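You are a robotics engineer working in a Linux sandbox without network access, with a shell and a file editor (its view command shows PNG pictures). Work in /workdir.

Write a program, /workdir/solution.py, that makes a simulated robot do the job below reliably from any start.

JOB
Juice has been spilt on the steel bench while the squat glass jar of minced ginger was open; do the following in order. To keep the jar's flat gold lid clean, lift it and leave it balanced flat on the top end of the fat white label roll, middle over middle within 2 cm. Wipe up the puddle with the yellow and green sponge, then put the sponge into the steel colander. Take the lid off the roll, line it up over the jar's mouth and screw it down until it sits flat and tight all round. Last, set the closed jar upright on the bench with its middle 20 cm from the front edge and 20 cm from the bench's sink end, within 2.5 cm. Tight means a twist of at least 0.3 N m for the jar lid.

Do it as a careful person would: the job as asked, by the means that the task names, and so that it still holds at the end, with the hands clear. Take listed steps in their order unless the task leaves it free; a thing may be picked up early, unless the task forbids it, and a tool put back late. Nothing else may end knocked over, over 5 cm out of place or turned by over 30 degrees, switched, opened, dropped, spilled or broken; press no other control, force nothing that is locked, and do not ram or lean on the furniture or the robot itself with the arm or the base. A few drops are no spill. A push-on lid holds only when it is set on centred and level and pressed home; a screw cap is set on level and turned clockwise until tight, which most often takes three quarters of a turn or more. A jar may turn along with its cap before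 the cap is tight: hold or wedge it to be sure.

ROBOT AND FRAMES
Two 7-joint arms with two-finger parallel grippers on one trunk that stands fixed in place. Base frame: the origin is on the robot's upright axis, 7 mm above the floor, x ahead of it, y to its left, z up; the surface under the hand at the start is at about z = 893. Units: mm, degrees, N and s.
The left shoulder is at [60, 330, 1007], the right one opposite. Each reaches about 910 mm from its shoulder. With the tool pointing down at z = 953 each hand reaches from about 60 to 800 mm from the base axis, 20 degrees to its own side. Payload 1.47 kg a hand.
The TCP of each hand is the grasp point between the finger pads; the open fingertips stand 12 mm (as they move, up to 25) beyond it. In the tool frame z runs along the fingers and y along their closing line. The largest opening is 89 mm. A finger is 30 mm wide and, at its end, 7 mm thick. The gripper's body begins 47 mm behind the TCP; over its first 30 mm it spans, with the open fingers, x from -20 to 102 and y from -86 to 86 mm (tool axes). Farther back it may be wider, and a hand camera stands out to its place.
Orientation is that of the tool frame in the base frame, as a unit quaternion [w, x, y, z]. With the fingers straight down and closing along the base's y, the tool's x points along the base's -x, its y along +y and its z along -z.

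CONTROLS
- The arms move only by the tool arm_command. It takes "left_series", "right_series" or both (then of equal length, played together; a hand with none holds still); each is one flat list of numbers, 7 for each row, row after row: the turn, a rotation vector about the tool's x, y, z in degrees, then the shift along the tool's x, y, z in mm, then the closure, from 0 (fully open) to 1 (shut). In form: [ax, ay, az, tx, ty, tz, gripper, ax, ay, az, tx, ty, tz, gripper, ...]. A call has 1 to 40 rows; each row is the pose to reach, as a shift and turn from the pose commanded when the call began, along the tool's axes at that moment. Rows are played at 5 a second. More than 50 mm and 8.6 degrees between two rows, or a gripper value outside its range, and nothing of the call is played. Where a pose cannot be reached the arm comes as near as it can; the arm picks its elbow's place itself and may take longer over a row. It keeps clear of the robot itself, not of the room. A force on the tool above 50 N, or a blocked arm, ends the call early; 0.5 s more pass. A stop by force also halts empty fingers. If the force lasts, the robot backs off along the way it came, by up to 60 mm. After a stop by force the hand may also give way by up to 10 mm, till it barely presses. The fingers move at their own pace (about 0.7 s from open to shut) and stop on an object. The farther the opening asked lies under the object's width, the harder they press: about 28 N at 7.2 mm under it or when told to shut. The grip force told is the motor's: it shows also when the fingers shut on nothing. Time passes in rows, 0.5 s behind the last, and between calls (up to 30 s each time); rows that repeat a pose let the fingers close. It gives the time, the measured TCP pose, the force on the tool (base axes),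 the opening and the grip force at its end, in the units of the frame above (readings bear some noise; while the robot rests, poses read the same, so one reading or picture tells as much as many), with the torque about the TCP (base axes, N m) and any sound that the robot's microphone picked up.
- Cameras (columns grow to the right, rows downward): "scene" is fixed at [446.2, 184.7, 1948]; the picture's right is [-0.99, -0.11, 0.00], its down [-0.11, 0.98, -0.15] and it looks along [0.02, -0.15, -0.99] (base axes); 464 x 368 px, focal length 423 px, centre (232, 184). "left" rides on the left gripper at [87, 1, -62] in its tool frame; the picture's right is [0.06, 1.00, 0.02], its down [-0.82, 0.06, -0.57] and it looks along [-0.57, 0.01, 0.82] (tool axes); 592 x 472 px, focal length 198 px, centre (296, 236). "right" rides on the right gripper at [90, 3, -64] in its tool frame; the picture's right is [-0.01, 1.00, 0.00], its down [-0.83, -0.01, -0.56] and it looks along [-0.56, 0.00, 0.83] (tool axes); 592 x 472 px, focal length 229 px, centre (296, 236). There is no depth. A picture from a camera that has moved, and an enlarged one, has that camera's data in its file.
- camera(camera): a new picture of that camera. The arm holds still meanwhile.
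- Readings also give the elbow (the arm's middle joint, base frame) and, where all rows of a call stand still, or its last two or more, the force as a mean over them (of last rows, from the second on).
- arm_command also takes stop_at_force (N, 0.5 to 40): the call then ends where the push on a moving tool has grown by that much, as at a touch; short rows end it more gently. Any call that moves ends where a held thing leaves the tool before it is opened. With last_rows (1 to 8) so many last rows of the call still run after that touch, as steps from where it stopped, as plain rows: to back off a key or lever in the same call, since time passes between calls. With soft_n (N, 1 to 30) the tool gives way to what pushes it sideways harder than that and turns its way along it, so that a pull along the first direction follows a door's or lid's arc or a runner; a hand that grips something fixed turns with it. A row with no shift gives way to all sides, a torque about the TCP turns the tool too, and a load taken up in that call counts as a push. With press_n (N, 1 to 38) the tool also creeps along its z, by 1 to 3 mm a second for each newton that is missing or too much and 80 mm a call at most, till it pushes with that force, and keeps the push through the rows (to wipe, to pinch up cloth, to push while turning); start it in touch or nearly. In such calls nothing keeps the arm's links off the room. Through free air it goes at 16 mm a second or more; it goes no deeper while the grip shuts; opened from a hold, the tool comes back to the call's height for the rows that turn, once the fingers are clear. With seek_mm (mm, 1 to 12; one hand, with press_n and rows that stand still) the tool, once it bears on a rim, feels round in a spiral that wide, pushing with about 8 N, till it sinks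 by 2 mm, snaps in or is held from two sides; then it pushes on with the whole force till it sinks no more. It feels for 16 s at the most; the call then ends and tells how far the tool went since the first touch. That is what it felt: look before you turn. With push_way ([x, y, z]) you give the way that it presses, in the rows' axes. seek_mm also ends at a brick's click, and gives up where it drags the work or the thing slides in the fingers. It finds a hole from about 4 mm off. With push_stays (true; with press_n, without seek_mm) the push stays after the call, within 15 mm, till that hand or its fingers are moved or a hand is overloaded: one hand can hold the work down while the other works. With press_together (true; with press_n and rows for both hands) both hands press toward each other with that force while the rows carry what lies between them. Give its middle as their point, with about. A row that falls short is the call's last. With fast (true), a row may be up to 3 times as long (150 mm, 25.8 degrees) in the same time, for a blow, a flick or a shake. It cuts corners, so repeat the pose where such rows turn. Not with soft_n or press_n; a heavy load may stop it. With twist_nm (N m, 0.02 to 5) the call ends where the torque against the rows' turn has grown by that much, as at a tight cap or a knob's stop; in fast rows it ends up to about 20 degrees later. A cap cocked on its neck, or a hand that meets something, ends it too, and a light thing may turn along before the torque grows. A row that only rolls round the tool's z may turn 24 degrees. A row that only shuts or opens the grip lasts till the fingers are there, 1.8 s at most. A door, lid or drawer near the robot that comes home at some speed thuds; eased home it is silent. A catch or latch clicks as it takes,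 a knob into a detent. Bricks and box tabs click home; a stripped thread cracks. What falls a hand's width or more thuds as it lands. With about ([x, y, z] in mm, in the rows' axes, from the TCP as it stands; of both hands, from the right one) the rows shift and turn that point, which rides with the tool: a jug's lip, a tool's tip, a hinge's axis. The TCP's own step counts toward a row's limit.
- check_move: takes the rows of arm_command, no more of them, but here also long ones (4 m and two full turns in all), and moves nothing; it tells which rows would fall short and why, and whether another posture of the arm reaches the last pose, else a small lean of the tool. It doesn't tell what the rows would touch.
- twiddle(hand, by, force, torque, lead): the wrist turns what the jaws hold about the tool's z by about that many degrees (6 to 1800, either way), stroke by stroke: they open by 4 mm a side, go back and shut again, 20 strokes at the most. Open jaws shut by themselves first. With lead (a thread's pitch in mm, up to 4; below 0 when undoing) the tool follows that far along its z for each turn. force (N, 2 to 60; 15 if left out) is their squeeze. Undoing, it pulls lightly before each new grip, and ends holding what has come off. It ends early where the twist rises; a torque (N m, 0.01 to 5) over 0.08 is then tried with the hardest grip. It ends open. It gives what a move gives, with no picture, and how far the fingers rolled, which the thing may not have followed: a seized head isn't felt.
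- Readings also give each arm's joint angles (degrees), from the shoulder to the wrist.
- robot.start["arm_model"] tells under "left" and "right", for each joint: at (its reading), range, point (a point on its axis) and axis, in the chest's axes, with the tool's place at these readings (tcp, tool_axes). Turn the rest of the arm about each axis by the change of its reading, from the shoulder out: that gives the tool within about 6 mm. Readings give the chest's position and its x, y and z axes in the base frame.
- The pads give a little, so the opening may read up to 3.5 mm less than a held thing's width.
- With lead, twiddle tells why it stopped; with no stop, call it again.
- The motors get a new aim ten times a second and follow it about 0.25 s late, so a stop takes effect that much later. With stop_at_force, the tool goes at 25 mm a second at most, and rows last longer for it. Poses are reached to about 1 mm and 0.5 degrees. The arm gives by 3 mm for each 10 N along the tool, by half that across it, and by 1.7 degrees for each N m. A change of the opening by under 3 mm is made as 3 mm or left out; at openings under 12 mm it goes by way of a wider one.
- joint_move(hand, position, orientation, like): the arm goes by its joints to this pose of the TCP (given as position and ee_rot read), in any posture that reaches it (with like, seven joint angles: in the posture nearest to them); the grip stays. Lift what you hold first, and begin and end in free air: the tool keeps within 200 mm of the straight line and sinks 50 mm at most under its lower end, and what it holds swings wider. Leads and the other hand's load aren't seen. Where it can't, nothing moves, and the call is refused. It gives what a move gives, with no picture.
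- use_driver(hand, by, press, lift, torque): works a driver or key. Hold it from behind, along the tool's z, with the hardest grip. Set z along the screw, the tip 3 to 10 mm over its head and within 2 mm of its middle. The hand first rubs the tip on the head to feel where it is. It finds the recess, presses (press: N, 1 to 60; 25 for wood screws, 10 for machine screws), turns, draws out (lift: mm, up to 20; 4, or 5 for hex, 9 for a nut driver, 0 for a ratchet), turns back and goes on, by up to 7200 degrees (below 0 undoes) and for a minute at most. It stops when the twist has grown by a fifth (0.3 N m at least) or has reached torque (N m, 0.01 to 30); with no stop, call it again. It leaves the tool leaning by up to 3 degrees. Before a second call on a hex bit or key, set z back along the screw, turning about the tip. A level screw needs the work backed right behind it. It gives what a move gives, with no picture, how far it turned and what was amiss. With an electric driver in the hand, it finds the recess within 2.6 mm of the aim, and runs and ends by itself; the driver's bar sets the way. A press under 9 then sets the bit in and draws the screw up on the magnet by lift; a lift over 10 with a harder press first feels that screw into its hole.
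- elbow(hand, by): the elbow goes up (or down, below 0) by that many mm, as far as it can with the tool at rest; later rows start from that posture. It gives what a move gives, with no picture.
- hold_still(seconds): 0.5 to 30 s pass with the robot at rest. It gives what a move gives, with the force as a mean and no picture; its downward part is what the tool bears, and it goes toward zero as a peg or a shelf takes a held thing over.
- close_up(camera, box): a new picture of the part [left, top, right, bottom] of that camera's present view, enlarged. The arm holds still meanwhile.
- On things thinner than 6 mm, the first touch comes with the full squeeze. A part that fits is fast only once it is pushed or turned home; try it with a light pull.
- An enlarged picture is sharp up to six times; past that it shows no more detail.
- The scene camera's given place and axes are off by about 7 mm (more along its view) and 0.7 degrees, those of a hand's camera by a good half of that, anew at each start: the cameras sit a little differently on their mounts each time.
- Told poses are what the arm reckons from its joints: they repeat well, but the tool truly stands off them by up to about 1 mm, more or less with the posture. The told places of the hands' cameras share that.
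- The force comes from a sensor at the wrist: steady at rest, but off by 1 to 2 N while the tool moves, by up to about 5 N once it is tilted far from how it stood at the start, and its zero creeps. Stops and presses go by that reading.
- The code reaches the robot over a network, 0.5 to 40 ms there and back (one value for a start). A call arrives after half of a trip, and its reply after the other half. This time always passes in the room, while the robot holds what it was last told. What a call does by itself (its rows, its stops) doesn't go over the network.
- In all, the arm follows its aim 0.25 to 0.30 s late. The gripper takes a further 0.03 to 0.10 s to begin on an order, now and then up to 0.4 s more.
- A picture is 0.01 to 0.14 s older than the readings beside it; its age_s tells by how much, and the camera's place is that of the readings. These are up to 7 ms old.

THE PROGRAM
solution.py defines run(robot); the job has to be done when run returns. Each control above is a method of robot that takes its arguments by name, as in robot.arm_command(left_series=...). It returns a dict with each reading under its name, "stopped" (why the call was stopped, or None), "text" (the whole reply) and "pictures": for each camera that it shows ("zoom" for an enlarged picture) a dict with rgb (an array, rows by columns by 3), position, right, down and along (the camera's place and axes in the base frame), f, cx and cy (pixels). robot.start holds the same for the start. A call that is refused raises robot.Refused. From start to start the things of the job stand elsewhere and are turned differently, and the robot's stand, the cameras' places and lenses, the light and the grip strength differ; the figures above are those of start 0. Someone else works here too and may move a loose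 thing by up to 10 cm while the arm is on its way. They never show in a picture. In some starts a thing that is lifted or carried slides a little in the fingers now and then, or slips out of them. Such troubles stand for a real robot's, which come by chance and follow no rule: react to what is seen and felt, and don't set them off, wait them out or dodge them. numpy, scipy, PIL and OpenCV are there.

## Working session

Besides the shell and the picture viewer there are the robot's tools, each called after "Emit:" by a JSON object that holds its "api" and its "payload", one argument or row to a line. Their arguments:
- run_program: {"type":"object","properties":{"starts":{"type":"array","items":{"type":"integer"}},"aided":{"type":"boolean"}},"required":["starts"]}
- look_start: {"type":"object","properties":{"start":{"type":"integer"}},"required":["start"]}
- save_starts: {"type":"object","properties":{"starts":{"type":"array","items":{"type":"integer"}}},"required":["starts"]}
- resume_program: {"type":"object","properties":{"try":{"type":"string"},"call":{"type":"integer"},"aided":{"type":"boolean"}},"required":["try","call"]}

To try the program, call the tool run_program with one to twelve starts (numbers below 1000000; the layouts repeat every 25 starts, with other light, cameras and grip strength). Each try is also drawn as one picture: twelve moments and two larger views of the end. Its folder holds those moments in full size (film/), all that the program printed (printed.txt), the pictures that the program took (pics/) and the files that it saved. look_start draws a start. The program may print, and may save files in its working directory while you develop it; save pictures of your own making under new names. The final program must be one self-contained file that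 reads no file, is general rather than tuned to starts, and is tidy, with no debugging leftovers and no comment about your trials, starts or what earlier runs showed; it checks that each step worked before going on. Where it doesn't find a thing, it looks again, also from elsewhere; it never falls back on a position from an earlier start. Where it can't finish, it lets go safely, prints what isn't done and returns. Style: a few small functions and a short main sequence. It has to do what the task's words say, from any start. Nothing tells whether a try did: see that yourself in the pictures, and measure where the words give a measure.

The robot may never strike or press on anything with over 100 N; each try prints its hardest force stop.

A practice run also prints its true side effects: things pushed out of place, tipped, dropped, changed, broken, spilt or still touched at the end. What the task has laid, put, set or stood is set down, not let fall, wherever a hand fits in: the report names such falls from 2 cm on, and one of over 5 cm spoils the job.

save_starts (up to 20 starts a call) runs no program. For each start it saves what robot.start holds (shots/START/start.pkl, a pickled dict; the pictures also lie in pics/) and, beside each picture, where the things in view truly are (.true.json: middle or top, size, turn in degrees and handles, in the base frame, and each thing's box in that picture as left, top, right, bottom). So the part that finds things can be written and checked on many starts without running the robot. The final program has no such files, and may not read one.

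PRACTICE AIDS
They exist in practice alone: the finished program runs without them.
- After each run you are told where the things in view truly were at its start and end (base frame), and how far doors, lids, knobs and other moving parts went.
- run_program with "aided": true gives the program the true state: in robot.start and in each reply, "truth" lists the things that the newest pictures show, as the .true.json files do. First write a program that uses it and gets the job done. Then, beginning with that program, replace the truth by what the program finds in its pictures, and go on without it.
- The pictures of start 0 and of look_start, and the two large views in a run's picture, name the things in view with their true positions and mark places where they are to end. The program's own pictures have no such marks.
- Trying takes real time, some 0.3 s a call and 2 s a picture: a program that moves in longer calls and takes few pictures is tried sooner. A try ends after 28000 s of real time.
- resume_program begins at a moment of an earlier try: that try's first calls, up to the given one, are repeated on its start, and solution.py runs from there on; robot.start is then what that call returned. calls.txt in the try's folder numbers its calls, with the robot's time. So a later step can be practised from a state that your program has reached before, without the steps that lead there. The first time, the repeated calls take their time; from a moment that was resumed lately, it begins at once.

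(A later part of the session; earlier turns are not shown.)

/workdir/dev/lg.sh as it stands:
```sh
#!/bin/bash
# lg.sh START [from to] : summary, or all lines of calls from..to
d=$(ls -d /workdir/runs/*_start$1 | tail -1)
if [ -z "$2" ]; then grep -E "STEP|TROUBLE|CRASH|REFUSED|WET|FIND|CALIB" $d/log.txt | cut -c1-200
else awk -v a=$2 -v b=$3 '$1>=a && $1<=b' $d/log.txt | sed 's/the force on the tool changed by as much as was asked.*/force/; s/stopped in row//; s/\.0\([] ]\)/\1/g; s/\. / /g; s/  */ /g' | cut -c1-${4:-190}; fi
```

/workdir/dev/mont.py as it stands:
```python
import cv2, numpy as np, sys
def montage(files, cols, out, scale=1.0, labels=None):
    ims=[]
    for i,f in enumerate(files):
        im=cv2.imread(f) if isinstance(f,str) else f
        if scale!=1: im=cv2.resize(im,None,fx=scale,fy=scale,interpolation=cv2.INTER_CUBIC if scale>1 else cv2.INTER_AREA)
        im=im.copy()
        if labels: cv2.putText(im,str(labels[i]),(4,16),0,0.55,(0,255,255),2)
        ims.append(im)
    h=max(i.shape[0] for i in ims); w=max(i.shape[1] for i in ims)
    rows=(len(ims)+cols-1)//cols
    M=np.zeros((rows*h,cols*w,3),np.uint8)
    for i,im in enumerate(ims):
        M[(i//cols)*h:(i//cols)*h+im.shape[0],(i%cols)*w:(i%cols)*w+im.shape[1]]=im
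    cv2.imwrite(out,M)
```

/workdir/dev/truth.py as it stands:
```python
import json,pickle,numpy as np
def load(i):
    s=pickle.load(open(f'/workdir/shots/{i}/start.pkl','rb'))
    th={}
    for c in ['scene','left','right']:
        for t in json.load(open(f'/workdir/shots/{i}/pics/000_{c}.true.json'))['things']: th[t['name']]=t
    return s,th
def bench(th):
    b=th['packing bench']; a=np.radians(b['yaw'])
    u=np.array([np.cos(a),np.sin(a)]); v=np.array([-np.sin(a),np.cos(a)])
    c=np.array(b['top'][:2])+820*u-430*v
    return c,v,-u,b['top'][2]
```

```bash
cd /workdir; dev/lg.sh 142 264 264 170; dev/lg.sh 146 75 75 170; dev/lg.sh 146 102 110 150; python3 dev/ev.py '040_*' | cut -c1-75; cp dev/main.py solution.py; python3 -m py_compile solution.py; grep -n "open(\|truth\|pickle\|print(" solution.py
```

```text
264 407 r close_jar/lift_jar/go [355.8 11 83.9 115.4 0 ] F [-0.6 -0.2 0.3] Tz -0.01 w 12.8 4 (right hand): the held thing left the tool; the comma
264 407 TROUBLE the hand was stopped on its way close_jar/lift_jar/go/require
 75 102 r _on_roll/fit_lid/inspect/travel/go [407.7 33.4 90.9 351.9 -0.1] F [0 0.3 0 ] Tz -0.01 w 0 6 (right hand): the held thing left the tool; the comma
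 75 102 TROUBLE the hand was stopped on its way /fit_lid/inspect/travel/go/require
102 134 SEE r lid [ 475.9 -112.8 156.9] [-0.4 0.4 0 ] 1.29 err [-0.1 0.2 -0.1] tilt 0 yaw -147.0
103 136 r d_on_roll/fit_lid/hook_lid_over/go [ 456.3 -108.5 113.5 343.2 12.4] F [-0.3 -0.3 -0.2] Tz 0.00 w 55.9
104 138 r roll/fit_lid/hook_lid_over/ease/go [ 456.9 -109.2 95.5 343.2 12.5] F [-0.1 0 -0.2] Tz 0.00 w 55.9
105 140 r on_roll/fit_lid/hook_lid_over/feel [ 457.2 -109.1 84.9 343.2 11.8] F [ 0.2 -0.1 -0.6] Tz 0.00 w 55.9
106 141 r on_roll/fit_lid/hook_lid_over/feel [ 464.3 -111.5 85.7 343.8 8.1] F [ 0 0.2 -0.1] Tz -0.01 w 55.9
107 143 r on_roll/fit_lid/hook_lid_over/feel [ 472.8 -114.5 82.2 343.3 0 ] F [ 0 0 -0.1] Tz 0.00 w 55.9
108 145 r on_roll/fit_lid/hook_lid_over/feel [ 472.1 -113.3 77.7 343.4 0 ] F [ 0 -0.2 0.1] Tz 0.01 w 55.9 6 (right hand): the force on the tool change
110 145 SEE r lid [ 472.2 -113.1 61.5] [ 0 -0 0.] 1.18 err [ 0.2 0.9 -0.5] tilt 0 yaw -146.0
110 145 TROUBLE the lid didn't go over the roll roll/fit_lid/hook_lid_over/require
040_start139 goal err -4,4 wet 1313,0 corner 0.72 Tz 0.85 strokes 0 spins 1
040_start140 goal err 0,5 wet 1289,0 corner 0.71 Tz 0.81 strokes 0 spins 1 
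040_start141 goal err 5,3 wet 1356,0 corner 0.75 Tz 0.74 strokes 0 spins 1 
040_start142 goal err -0,4 wet 1341,0 corner 0.76 Tz 0.80 strokes 0 spins 3
040_start143 goal err 2,4 wet 1382,0 corner 0.76 Tz 0.93 strokes 0 spins 1 
040_start144 goal err 4,3 wet 1325,0 corner 0.72 Tz 0.78 strokes 0 spins 1 
040_start145 goal err -2,7 wet 1367,0 corner 0.61 Tz 0.81 strokes 0 spins 1
040_start146 goal err 6,2 wet 1385,0 corner 0.7 Tz 0.80 strokes 0 spins 1 m
040_start147 goal err 4,2 wet 1361,0 corner 0.7 Tz 0.76 strokes 0 spins 1 m
040_start148 goal err 3,3 wet 1348,0 corner 0.72 Tz 0.71 strokes 0 spins 1 
040_start149 goal err 0,5 wet 1310,0 corner 0.81 Tz 0.76 strokes 0 spins 1 
040_start150 goal err 5,0 wet 1329,0 corner 0.63 Tz 0.70 strokes 0 spins 1 
1097:            print(f"Stopped, as {trouble}. Not done: " + "; ".join(what for _, what in STEPS[done:]))
```

Emit:
{"api": "run_program", "payload": {
  "starts": [2001,2003,2005,2007,2009,2011,2014,2016,2017,2020,2022,2024]
}}

```text
start 2001: the program ran to its end; ended at 493 s after 351 calls; force stops 0; side effects: none; picture: runs/041_start2001/film.png
truly, at the start (base frame, mm): jar lid middle [332.0, -26.0, 904.0], turned -88.0 degrees; full label roll middle [625.0, -8.0, 930.0], turned 158.0 degrees; sponge middle [489.0, -315.0, 915.0]; colander middle [691.0, 224.0, 961.0], turned -108.0 degrees; ginger jar middle [233.0, 158.0, 923.0], turned 3.0 degrees; packing bench top [620.0, 463.0, 899.0], turned -89.0 degrees
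truly, at the end (base frame, mm): jar lid middle [405.0, -158.0, 945.0], turned 4.0 degrees; full label roll middle [631.0, -8.0, 930.0], turned 157.0 degrees; sponge middle [690.0, 224.0, 937.0]; colander middle [691.0, 224.0, 961.0], turned -108.0 degrees; ginger jar middle [405.0, -158.0, 923.0], turned 24.0 degrees; packing bench top [620.0, 463.0, 899.0], turned -89.0 degrees; strawberry middle [543.0, 564.0, 917.0], turned 58.0 degrees; returned clamshell lid middle [597.0, 552.0, 968.0], turned to -0.0 degrees (shut 0.0, open 150.0); stirring paddle middle [380.0, 694.0, 903.0], turned -112.0 degrees; mouldy strawberry middle [592.0, 522.0, 916.0], turned -126.0 degrees; returned clamshell middle [597.0, 552.0, 924.0], turned -32.0 degrees
truly, parts that move: returned clamshell lid turns from 0 (shut) to 150 (open) degrees: -0 at the start, -0 to -0 on the way, -0 at the end; spray bottle trigger turns from 0 (shut) to 20 (open) degrees: -0 at the start, -0 to -0 on the way, -0 at the end

start 2003: the program ran to its end; ended at 394 s after 279 calls; force stops 0; side effects: none; picture: runs/041_start2003/film.png
truly, at the start (base frame, mm): jar lid middle [313.0, 32.0, 907.0], turned -131.0 degrees; full label roll middle [490.0, 214.0, 932.0], turned -74.0 degrees; sponge middle [496.0, -170.0, 918.0]; colander middle [680.0, 244.0, 964.0], turned -92.0 degrees; ginger jar middle [405.0, 335.0, 925.0], turned 8.0 degrees; packing bench top [645.0, 487.0, 902.0], turned -95.0 degrees; scrubbing brush middle [684.0, -246.0, 936.0], turned -50.0 degrees
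truly, at the end (base frame, mm): jar lid middle [361.0, -106.0, 947.0], turned -40.0 degrees; full label roll middle [495.0, 216.0, 932.0], turned -73.0 degrees; sponge middle [677.0, 244.0, 940.0]; colander middle [680.0, 244.0, 964.0], turned -92.0 degrees; ginger jar middle [361.0, -106.0, 925.0], turned -29.0 degrees; packing bench top [645.0, 487.0, 902.0], turned -95.0 degrees; strawberry middle [570.0, 523.0, 921.0], turned -49.0 degrees; returned clamshell lid middle [616.0, 539.0, 971.0], turned to -0.0 degrees (shut 0.0, open 150.0); strawberry middle [591.0, 490.0, 919.0], turned 134.0 degrees; mouldy strawberry middle [588.0, 552.0, 918.0], turned 128.0 degrees
truly, parts that move: returned clamshell lid turns from 0 (shut) to 150 (open) degrees: -0 at the start, -0 to -0 on the way, -0 at the end; spray bottle trigger turns from 0 (shut) to 20 (open) degrees: -0 at the start, -0 to -0 on the way, -0 at the end

start 2005: the program ran to its end; ended at 431 s after 302 calls; force stops 0; side effects: none; picture: runs/041_start2005/film.png
truly, at the start (base frame, mm): jar lid middle [292.0, 62.0, 897.0], turned -43.0 degrees; full label roll middle [596.0, 51.0, 922.0], turned 169.0 degrees; sponge middle [260.0, -171.0, 908.0]; colander middle [630.0, 290.0, 954.0], turned -98.0 degrees; ginger jar middle [228.0, 369.0, 915.0], turned -176.0 degrees; packing bench top [577.0, 530.0, 892.0], turned -90.0 degrees
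truly, at the end (base frame, mm): jar lid middle [351.0, -88.0, 937.0], turned 38.0 degrees; full label roll middle [604.0, 56.0, 922.0], turned 170.0 degrees; sponge middle [628.0, 290.0, 930.0]; colander middle [630.0, 290.0, 954.0], turned -98.0 degrees; ginger jar middle [351.0, -88.0, 915.0], turned 123.0 degrees; packing bench top [577.0, 530.0, 892.0], turned -90.0 degrees; strawberry middle [488.0, 538.0, 910.0], turned -59.0 degrees; returned clamshell lid middle [536.0, 546.0, 961.0], turned to -0.0 degrees (shut 0.0, open 150.0); strawberry middle [503.0, 502.0, 909.0], turned 124.0 degrees; mouldy strawberry middle [511.0, 563.0, 908.0], turned 118.0 degrees; returned clamshell middle [536.0, 546.0, 917.0], turned -148.0 degrees; strawberry middle [554.0, 527.0, 911.0], turned -58.0 degrees; strawberry middle [582.0, 555.0, 910.0], turned 121.0 degrees
truly, parts that move: returned clamshell lid turns from 0 (shut) to 150 (open) degrees: -0 at the start, -0 to -0 on the way, -0 at the end; spray bottle trigger turns from 0 (shut) to 20 (open) degrees: -0 at the start, -0 to -0 on the way, -0 at the end

start 2007: the program ran to its end; ended at 404 s after 283 calls; force stops 0; side effects: none; picture: runs/041_start2007/film.png
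truly, at the start (base frame, mm): jar lid middle [339.0, 20.0, 911.0], turned -88.0 degrees; full label roll middle [522.0, 77.0, 937.0], turned -107.0 degrees; sponge middle [283.0, -200.0, 922.0]; colander middle [667.0, 326.0, 968.0], turned -65.0 degrees; ginger jar middle [453.0, 392.0, 930.0], turned 35.0 degrees; packing bench top [574.0, 541.0, 906.0], turned -84.0 degrees
truly, at the end (base frame, mm): jar lid middle [413.0, -96.0, 952.0], turned 4.0 degrees; full label roll middle [528.0, 79.0, 937.0], turned -107.0 degrees; sponge middle [666.0, 326.0, 944.0]; colander middle [667.0, 326.0, 968.0], turned -65.0 degrees; ginger jar middle [413.0, -96.0, 930.0], turned 84.0 degrees; packing bench top [574.0, 541.0, 906.0], turned -84.0 degrees; strawberry middle [474.0, 555.0, 925.0], turned -51.0 degrees; returned clamshell lid middle [521.0, 569.0, 975.0], turned to -0.0 degrees (shut 0.0, open 150.0); strawberry middle [493.0, 522.0, 923.0], turned 131.0 degrees; mouldy strawberry middle [493.0, 583.0, 923.0], turned 125.0 degrees; returned clamshell middle [521.0, 569.0, 932.0], turned -140.0 degrees; strawberry middle [540.0, 553.0, 924.0], turned -50.0 degrees; strawberry middle [549.0, 616.0, 926.0], turned -50.0 degrees; strawberry middle [564.0, 584.0, 925.0], turned 128.0 degrees
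truly, parts that move: returned clamshell lid turns from 0 (shut) to 150 (open) degrees: -0 at the start, -0 to -0 on the way, -0 at the end

start 2009: the program ran to its end; ended at 411 s after 296 calls; force stops 0; side effects: none; picture: runs/041_start2009/film.png
truly, at the start (base frame, mm): jar lid middle [304.0, 44.0, 914.0], turned -73.0 degrees; full label roll middle [538.0, -40.0, 939.0], turned 70.0 degrees; sponge middle [287.0, -263.0, 925.0]; colander middle [577.0, 215.0, 971.0], turned 101.0 degrees; ginger jar middle [217.0, 92.0, 932.0], turned 136.0 degrees; packing bench top [617.0, 501.0, 908.0], turned -92.0 degrees
truly, at the end (base frame, mm): jar lid middle [365.0, -107.0, 954.0], turned 22.0 degrees; full label roll middle [544.0, -42.0, 939.0], turned 70.0 degrees; sponge middle [576.0, 214.0, 947.0]; colander middle [577.0, 215.0, 971.0], turned 101.0 degrees; ginger jar middle [365.0, -107.0, 932.0], turned 143.0 degrees; packing bench top [617.0, 501.0, 908.0], turned -92.0 degrees; strawberry middle [525.0, 513.0, 927.0], turned -48.0 degrees; returned clamshell lid middle [571.0, 530.0, 978.0], turned to -0.0 degrees (shut 0.0, open 150.0); strawberry middle [547.0, 480.0, 927.0], turned 135.0 degrees; mouldy strawberry middle [543.0, 542.0, 925.0], turned 130.0 degrees; returned clamshell middle [571.0, 530.0, 934.0], turned -136.0 degrees; strawberry middle [592.0, 515.0, 928.0], turned -46.0 degrees
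truly, parts that move: returned clamshell lid turns from 0 (shut) to 150 (open) degrees: -0 at the start, -0 to -0 on the way, -0 at the end; spray bottle trigger turns from 0 (shut) to 20 (open) degrees: -0 at the start, -0 to -0 on the way, -0 at the end

start 2011: the program ran to its end; ended at 431 s after 294 calls; force stops 0; side effects: none; picture: runs/041_start2011/film.png
truly, at the start (base frame, mm): jar lid middle [325.0, 75.0, 902.0], turned -39.0 degrees; full label roll middle [483.0, -4.0, 927.0], turned -106.0 degrees; sponge middle [653.0, -41.0, 912.0]; colander middle [647.0, 354.0, 959.0], turned -102.0 degrees; ginger jar middle [511.0, 138.0, 920.0], turned 5.0 degrees; packing bench top [576.0, 582.0, 896.0], turned -86.0 degrees
truly, at the end (base frame, mm): jar lid middle [398.0, -50.0, 942.0], turned 32.0 degrees; full label roll middle [490.0, -4.0, 927.0], turned -106.0 degrees; sponge middle [649.0, 353.0, 934.0]; colander middle [647.0, 354.0, 959.0], turned -102.0 degrees; ginger jar middle [398.0, -50.0, 920.0], turned -35.0 degrees; packing bench top [576.0, 582.0, 896.0], turned -86.0 degrees; returned clamshell lid middle [560.0, 602.0, 966.0], turned to -0.0 degrees (shut 0.0, open 150.0); strawberry middle [553.0, 554.0, 915.0], turned 13.0 degrees; mouldy strawberry middle [535.0, 584.0, 913.0], turned -170.0 degrees; strawberry middle [529.0, 648.0, 916.0], turned 15.0 degrees; returned clamshell middle [560.0, 602.0, 922.0], turned -76.0 degrees; strawberry middle [591.0, 557.0, 916.0], turned -164.0 degrees
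truly, parts that move: returned clamshell lid turns from 0 (shut) to 150 (open) degrees: -0 at the start, -0 to -0 on the way, -0 at the end; spray bottle trigger turns from 0 (shut) to 20 (open) degrees: -0 at the start, -0 to -0 on the way, -0 at the end

start 2014: the program ran to its end; ended at 396 s after 278 calls; force stops 0; side effects: none; picture: runs/041_start2014/film.png
truly, at the start (base frame, mm): jar lid middle [331.0, -26.0, 914.0], turned -150.0 degrees; full label roll middle [531.0, -28.0, 939.0], turned -98.0 degrees; sponge middle [502.0, -148.0, 924.0]; colander middle [692.0, 186.0, 971.0], turned -90.0 degrees; ginger jar middle [234.0, 1.0, 932.0], turned -46.0 degrees; packing bench top [664.0, 428.0, 908.0], turned -96.0 degrees
truly, at the end (base frame, mm): jar lid middle [368.0, -159.0, 954.0], turned -43.0 degrees; full label roll middle [537.0, -29.0, 939.0], turned -98.0 degrees; sponge middle [690.0, 185.0, 946.0]; colander middle [692.0, 186.0, 971.0], turned -90.0 degrees; ginger jar middle [368.0, -159.0, 932.0], turned -59.0 degrees; packing bench top [664.0, 428.0, 908.0], turned -96.0 degrees; strawberry middle [597.0, 445.0, 927.0], turned -32.0 degrees; returned clamshell lid middle [637.0, 474.0, 978.0], turned to -0.0 degrees (shut 0.0, open 150.0); mouldy strawberry middle [606.0, 478.0, 926.0], turned 145.0 degrees
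truly, parts that move: returned clamshell lid turns from 0 (shut) to 150 (open) degrees: -0 at the start, -0 to -0 on the way, -0 at the end

start 2016: the program ran to its end; ended at 388 s after 283 calls; force stops 0; side effects: none; picture: runs/041_start2016/film.png
truly, at the start (base frame, mm): jar lid middle [354.0, 22.0, 906.0], turned -60.0 degrees; full label roll middle [773.0, -77.0, 932.0], turned 124.0 degrees; sponge middle [521.0, 6.0, 917.0]; colander middle [672.0, 307.0, 963.0], turned -104.0 degrees; ginger jar middle [349.0, 198.0, 925.0], turned 24.0 degrees; packing bench top [596.0, 522.0, 901.0], turned -86.0 degrees
truly, at the end (base frame, mm): jar lid middle [415.0, -110.0, 947.0], turned 46.0 degrees; full label roll middle [778.0, -77.0, 932.0], turned 124.0 degrees; sponge middle [671.0, 307.0, 939.0]; colander middle [672.0, 307.0, 963.0], turned -104.0 degrees; ginger jar middle [415.0, -110.0, 925.0], turned 11.0 degrees; packing bench top [596.0, 522.0, 901.0], turned -86.0 degrees; returned clamshell lid middle [582.0, 559.0, 970.0], turned to -0.0 degrees (shut 0.0, open 150.0); strawberry middle [558.0, 517.0, 920.0], turned -8.0 degrees; mouldy strawberry middle [552.0, 550.0, 918.0], turned 169.0 degrees; strawberry middle [595.0, 506.0, 919.0], turned 175.0 degrees; returned clamshell middle [582.0, 559.0, 927.0], turned -96.0 degrees; strawberry middle [569.0, 612.0, 920.0], turned -6.0 degrees
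truly, parts that move: returned clamshell lid turns from 0 (shut) to 150 (open) degrees: -0 at the start, -0 to -0 on the way, -0 at the end; spray bottle trigger turns from 0 (shut) to 20 (open) degrees: -0 at the start, -0 to -0 on the way, -0 at the end; soap dispenser pump slides from 0 (shut) to 14 (open) mm: -0 at the start, -0 to -0 on the way, -0 at the end

start 2017: the program ran to its end; ended at 483 s after 334 calls; force stops 0; side effects: none; picture: runs/041_start2017/film.png
truly, at the start (base frame, mm): jar lid middle [387.0, -36.0, 904.0], turned -133.0 degrees; full label roll middle [720.0, 15.0, 929.0], turned 74.0 degrees; sponge middle [609.0, -169.0, 915.0]; colander middle [732.0, 221.0, 961.0], turned -105.0 degrees; ginger jar middle [435.0, 173.0, 922.0], turned 167.0 degrees; packing bench top [683.0, 450.0, 899.0], turned -91.0 degrees
truly, at the end (base frame, mm): jar lid middle [442.0, -163.0, 944.0], turned -171.0 degrees; full label roll middle [722.0, 21.0, 929.0], turned 74.0 degrees; sponge middle [730.0, 220.0, 937.0]; colander middle [732.0, 221.0, 961.0], turned -105.0 degrees; ginger jar middle [442.0, -163.0, 922.0], turned 142.0 degrees; packing bench top [683.0, 450.0, 899.0], turned -91.0 degrees; strawberry middle [590.0, 559.0, 917.0], turned 48.0 degrees; returned clamshell lid middle [640.0, 538.0, 968.0], turned to -0.0 degrees (shut 0.0, open 150.0)
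truly, parts that move: returned clamshell lid turns from 0 (shut) to 150 (open) degrees: -0 at the start, -0 to -0 on the way, -0 at the end; spray bottle trigger turns from 0 (shut) to 20 (open) degrees: -0 at the start, -0 to -0 on the way, -0 at the end

start 2020: the program ran to its end; ended at 431 s after 300 calls; force stops 0; side effects: none; picture: runs/041_start2020/film.png
truly, at the start (base frame, mm): jar lid middle [330.0, -43.0, 909.0], turned -108.0 degrees; full label roll middle [499.0, 99.0, 935.0], turned -143.0 degrees; sponge middle [708.0, -180.0, 920.0]; colander middle [669.0, 237.0, 966.0], turned -84.0 degrees; ginger jar middle [371.0, 106.0, 928.0], turned 117.0 degrees; packing bench top [583.0, 471.0, 904.0], turned -85.0 degrees
truly, at the end (base frame, mm): jar lid middle [405.0, -160.0, 950.0], turned -19.0 degrees; full label roll middle [503.0, 100.0, 935.0], turned -143.0 degrees; sponge middle [669.0, 237.0, 942.0]; colander middle [669.0, 237.0, 966.0], turned -84.0 degrees; ginger jar middle [405.0, -160.0, 928.0], turned 98.0 degrees; packing bench top [583.0, 471.0, 904.0], turned -85.0 degrees; returned clamshell lid middle [520.0, 555.0, 973.0], turned to -0.0 degrees (shut 0.0, open 150.0); strawberry middle [466.0, 562.0, 923.0], turned 63.0 degrees; mouldy strawberry middle [518.0, 524.0, 921.0], turned -122.0 degrees; returned clamshell middle [520.0, 555.0, 929.0], turned -27.0 degrees; strawberry middle [551.0, 517.0, 923.0], turned 61.0 degrees; strawberry middle [575.0, 547.0, 923.0], turned -116.0 degrees; stirring paddle middle [314.0, 725.0, 908.0], turned -96.0 degrees
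truly, parts that move: returned clamshell lid turns from 0 (shut) to 150 (open) degrees: -0 at the start, -0 to -0 on the way, -0 at the end; spray bottle trigger turns from 0 (shut) to 20 (open) degrees: -0 at the start, -0 to -0 on the way, -0 at the end

start 2022: the program ran to its end; ended at 432 s after 297 calls; force stops 0; side effects: none; picture: runs/041_start2022/film.png
truly, at the start (base frame, mm): jar lid middle [329.0, -13.0, 901.0], turned -48.0 degrees; full label roll middle [504.0, 184.0, 927.0], turned -61.0 degrees; sponge middle [583.0, -314.0, 912.0]; colander middle [676.0, 203.0, 958.0], turned -107.0 degrees; ginger jar middle [265.0, 261.0, 920.0], turned 102.0 degrees; packing bench top [624.0, 448.0, 896.0], turned -92.0 degrees
truly, at the end (base frame, mm): jar lid middle [374.0, -160.0, 942.0], turned 59.0 degrees; full label roll middle [509.0, 186.0, 927.0], turned -61.0 degrees; sponge middle [674.0, 204.0, 934.0]; colander middle [676.0, 203.0, 958.0], turned -107.0 degrees; ginger jar middle [374.0, -160.0, 920.0], turned 70.0 degrees; packing bench top [624.0, 448.0, 896.0], turned -92.0 degrees; strawberry middle [514.0, 497.0, 915.0], turned -46.0 degrees; returned clamshell lid middle [559.0, 516.0, 965.0], turned to -0.0 degrees (shut 0.0, open 150.0); strawberry middle [536.0, 466.0, 915.0], turned 137.0 degrees; mouldy strawberry middle [530.0, 527.0, 912.0], turned 131.0 degrees; returned clamshell middle [559.0, 516.0, 921.0], turned -135.0 degrees; strawberry middle [580.0, 501.0, 914.0], turned -45.0 degrees; strawberry middle [582.0, 565.0, 914.0], turned -45.0 degrees
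truly, parts that move: returned clamshell lid turns from 0 (shut) to 150 (open) degrees: -0 at the start, -0 to -0 on the way, -0 at the end; soap dispenser pump slides from 0 (shut) to 12 (open) mm: -0 at the start, -0 to -0 on the way, -0 at the end; spray bottle trigger turns from 0 (shut) to 20 (open) degrees: -0 at the start, -0 to -0 on the way, -0 at the end

start 2024: the program ran to its end; ended at 427 s after 293 calls; force stops 0; side effects: none; picture: runs/041_start2024/film.png
truly, at the start (base frame, mm): jar lid middle [361.0, 53.0, 905.0], turned -76.0 degrees; full label roll middle [441.0, 38.0, 931.0], turned -88.0 degrees; sponge middle [758.0, -139.0, 916.0]; colander middle [714.0, 321.0, 962.0], turned -108.0 degrees; ginger jar middle [349.0, 243.0, 924.0], turned 81.0 degrees; packing bench top [641.0, 536.0, 900.0], turned -88.0 degrees
truly, at the end (base frame, mm): jar lid middle [434.0, -90.0, 946.0], turned 22.0 degrees; full label roll middle [446.0, 39.0, 931.0], turned -89.0 degrees; sponge middle [712.0, 321.0, 938.0]; colander middle [714.0, 321.0, 962.0], turned -108.0 degrees; ginger jar middle [434.0, -90.0, 924.0], turned 52.0 degrees; packing bench top [641.0, 536.0, 900.0], turned -88.0 degrees
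truly, parts that move: soap dispenser pump slides from 0 (shut) to 12 (open) mm: -0 at the start, -0 to -0 on the way, -0 at the end; spray bottle trigger turns from 0 (shut) to 20 (open) degrees: -0 at the start, -0 to -0 on the way, -0 at the end; returned clamshell lid turns from 0 (shut) to 150 (open) degrees: -0 at the start, -0 to -0 on the way, -0 at the end
```

```bash
cd /workdir; grep -ho "\['[^']*'" runs/039_*/log.txt runs/040_*/log.txt runs/032_*/log.txt | sed 's/[0-9.]\+/N/g' | sort | uniq -c | sort -rn | head; cat runs/041_*/printed.txt | wc -c; python3 - <<'EOF'
import sys,glob; sys.path.insert(0,'dev')
from mont import montage
D=sorted(glob.glob('runs/041_*'))
f=[sorted(glob.glob(d+'/film/*.png'))[-1] for d in D]
montage(f,4,'view/end41.png',0.8,[d[-4:] for d in D])
f=[sorted(glob.glob(d+'/pics/*scene.png'))[-1] for d in D]
montage(f,4,'view/mid41.png',0.8,[d[-4:] for d in D])
EOF
```

```text
      1 ['heard: thud'
0
```

View /workdir/view/end41.png

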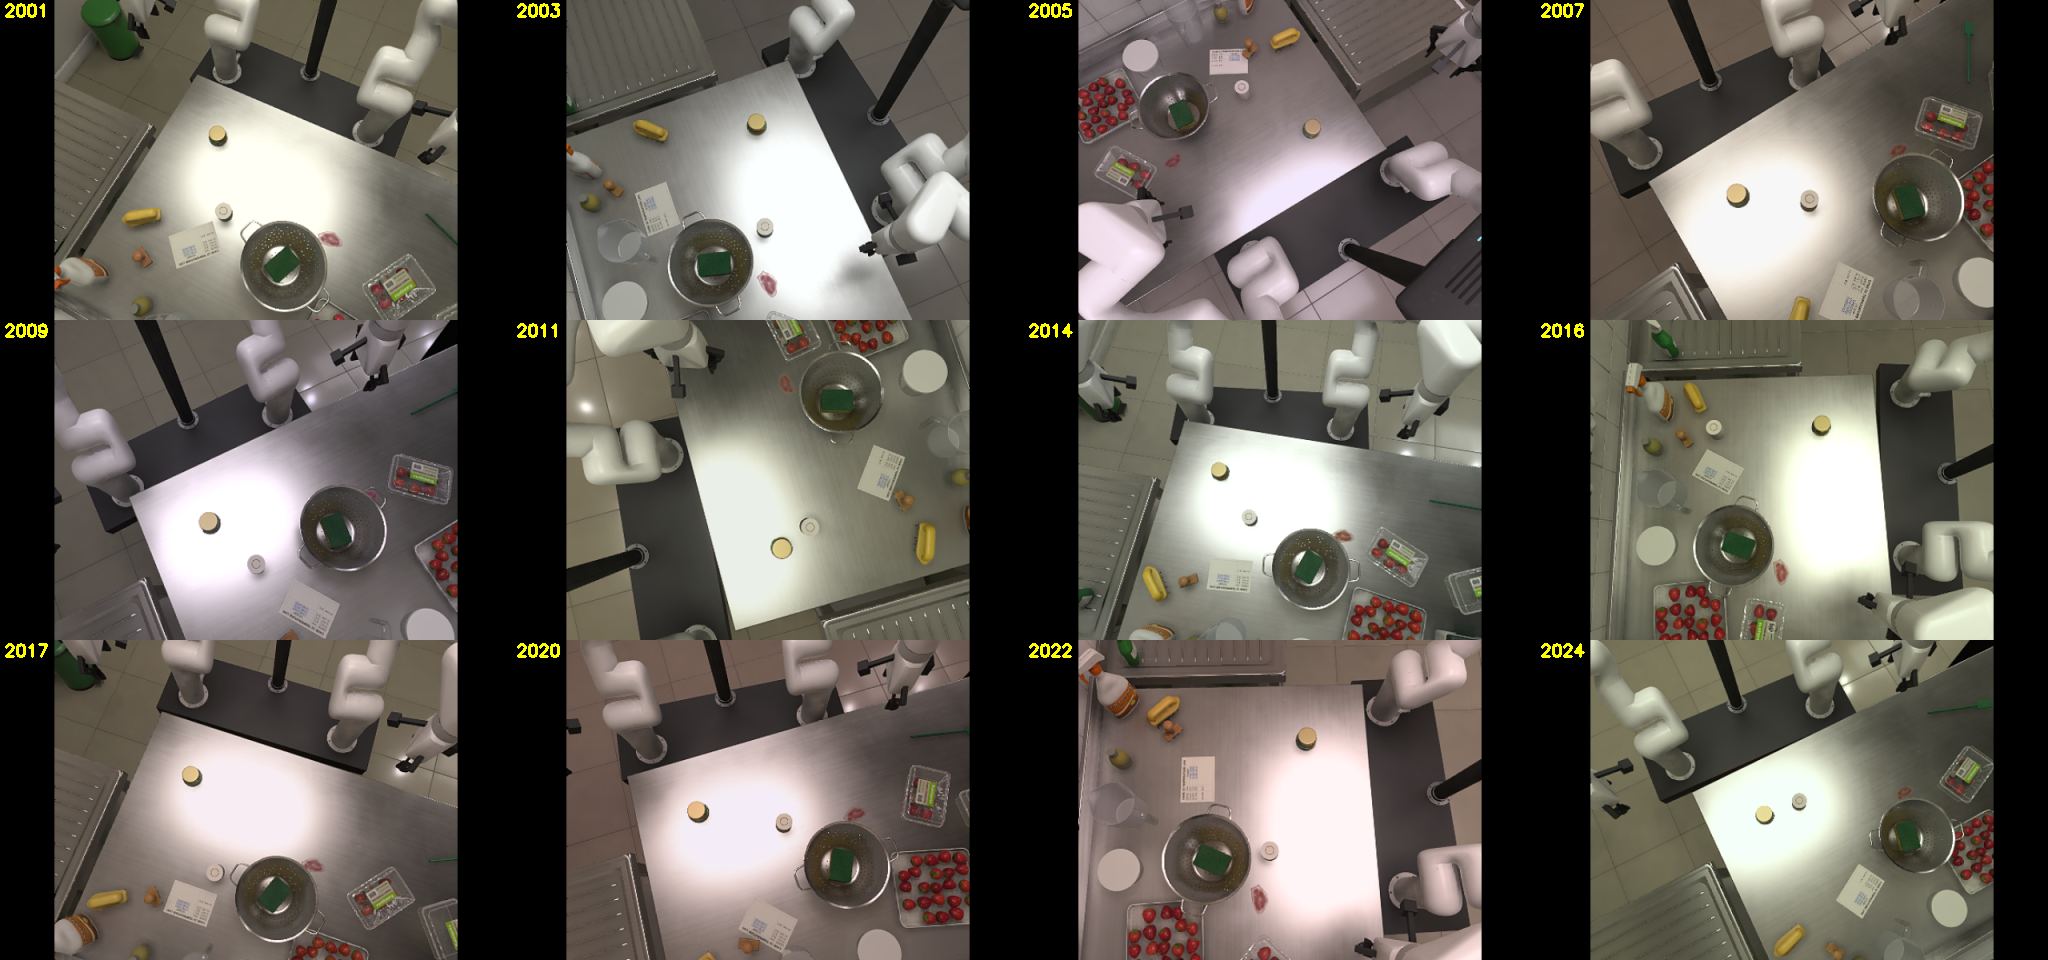

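```bash
cd /workdir; for d in runs/041_*; do echo -n "${d: -4}: "; ls $d/pics/*scene.png | sed 's/.*\///; s/_scene.png//' | tr '\n' ' '; echo " zooms $(ls $d/pics/*zoom.png | wc -l)"; done; python3 - <<'EOF'
import sys,glob; sys.path.insert(0,'dev')
from mont import montage
f=[];l=[]
for s in ('2001','2009','2017'):
    p=sorted(glob.glob(f'runs/041_start{s}/pics/*scene.png'))[2:]
    n=[int(x.split('/')[-1][:3]) for x in p]
    p=[x for x,a,b in zip(p,n,[-99]+n) if a-b>12]; p=(p+[p[-1]]*9)[1:9]
    f+=p; l+=[s+' '+x.split('/')[-1][:3] for x in p]
montage(f,8,'view/rec41.png',0.55,l)
EOF
```

```text
2001: 000 006 012 018 024 088 094 100 139 144 149 216 221 226 238 243 248 272  zooms 36
2003: 000 005 010 074 114 163 175 195  zooms 34
2005: 000 005 010 074 135 183 195 215  zooms 37
2007: 000 005 010 074 115 164 176 199  zooms 34
2009: 000 005 010 074 134 182 195 216  zooms 37
2011: 000 005 010 074 114 182 194 214  zooms 36
2014: 000 005 010 074 114 164 176 196  zooms 34
2016: 000 005 010 073 114 119 167 179 199  zooms 34
2017: 000 005 011 017 080 086 126 193 204 224 250 255  zooms 38
2020: 000 005 010 074 114 183 194 215  zooms 36
2022: 000 006 011 075 116 185 196 216  zooms 36
2024: 000 008 013 077 116 184 195 215  zooms 36
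```

View /workdir/view/rec41.png

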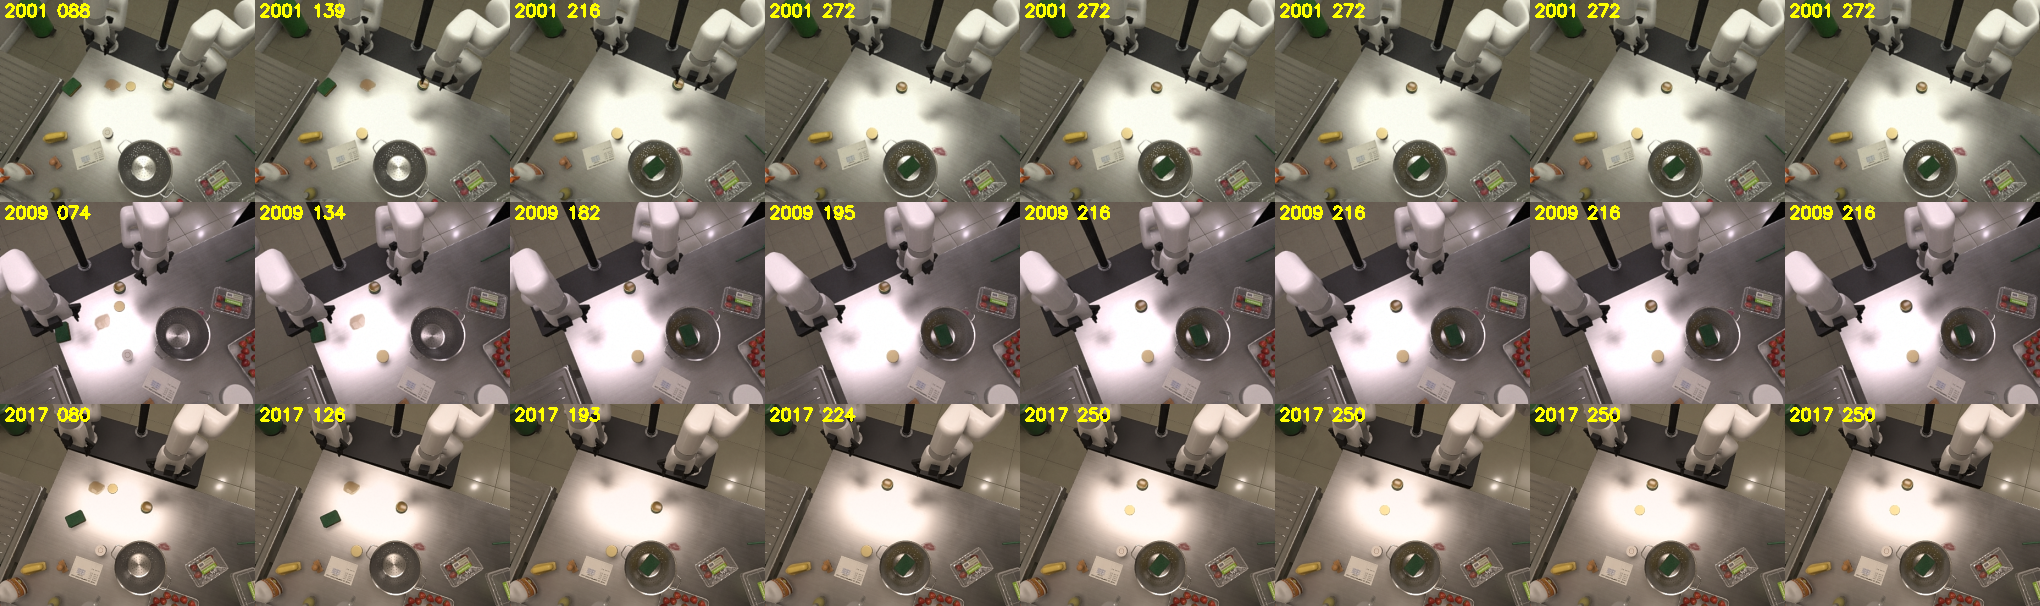

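View /workdir/view/mid41.png

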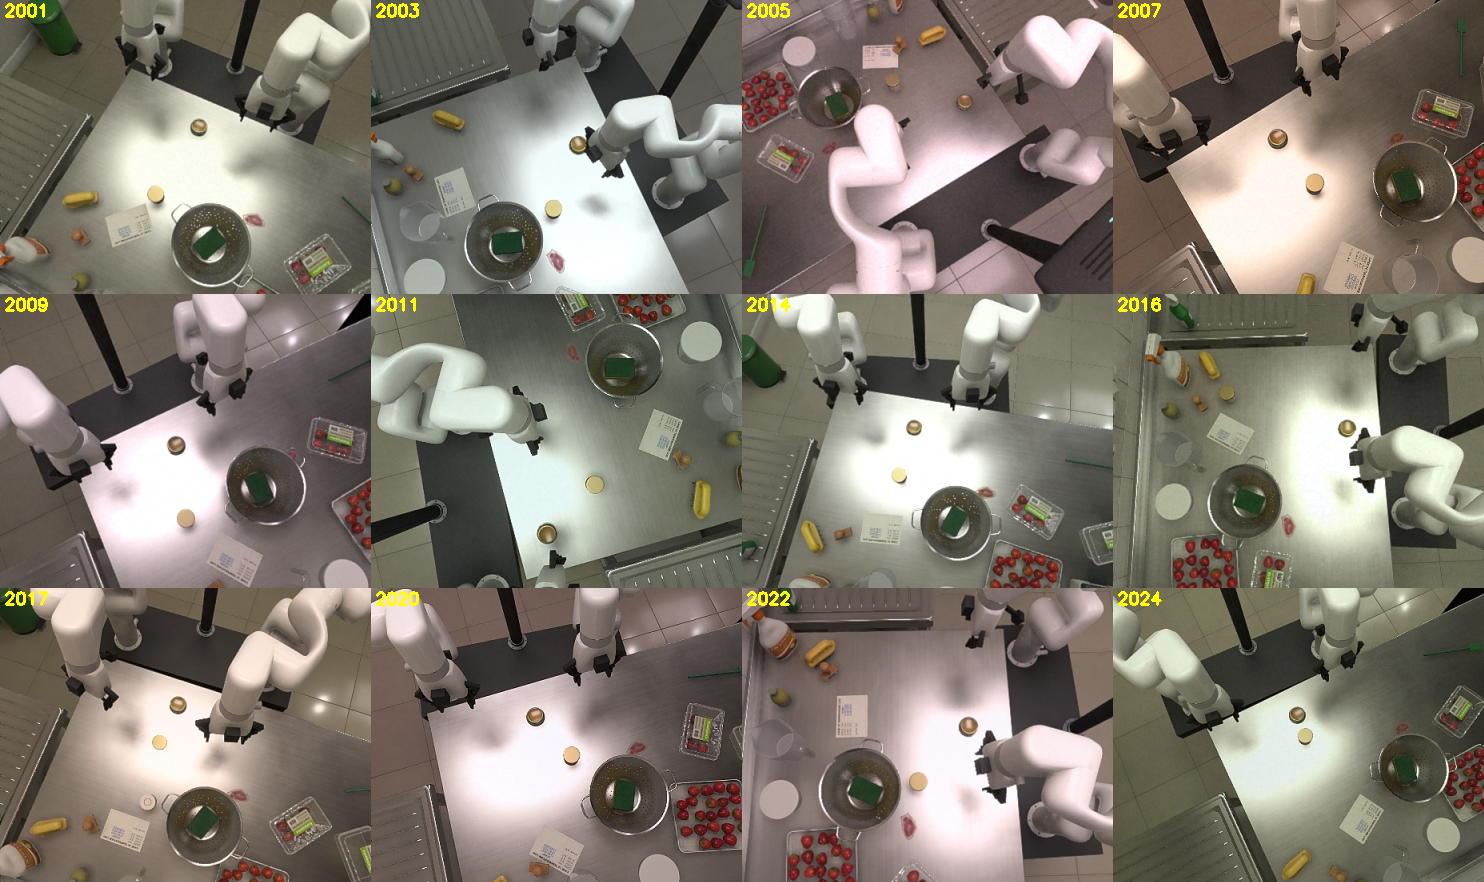

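```bash
cd /workdir && cmp solution.py dev/main.py && echo "same as dev/main.py"; python3 -m py_compile solution.py && echo compiles; wc -l solution.py; echo "--- file access / leftovers:"; grep -nE "open\(|pickle|imwrite|imread|\.save\(|truth|DEBUG|TODO" solution.py; echo "--- prints:"; grep -n "print(" solution.py; echo "--- imports:"; grep -nE "^(import|from) " solution.py; echo "--- main:"; sed -n '/^def run(/,$p' solution.py
```

```text
same as dev/main.py
compiles
1099 solution.py
--- file access / leftovers:
--- prints:
1097:            print(f"Stopped, as {trouble}. Not done: " + "; ".join(what for _, what in STEPS[done:]))
--- imports:
7:from collections import namedtuple
8:from contextlib import suppress
10:import cv2
11:import numpy as np
12:from scipy import ndimage
13:from scipy.optimize import differential_evolution, minimize
14:from scipy.spatial.transform import Rotation
--- main:
def run(robot):
    work = Workplace(robot)
    for done, (step, _) in enumerate(STEPS):
        trouble = attempt(work, step)
        if trouble:
            print(f"Stopped, as {trouble}. Not done: " + "; ".join(what for _, what in STEPS[done:]))
            break
    withdraw(work)
```

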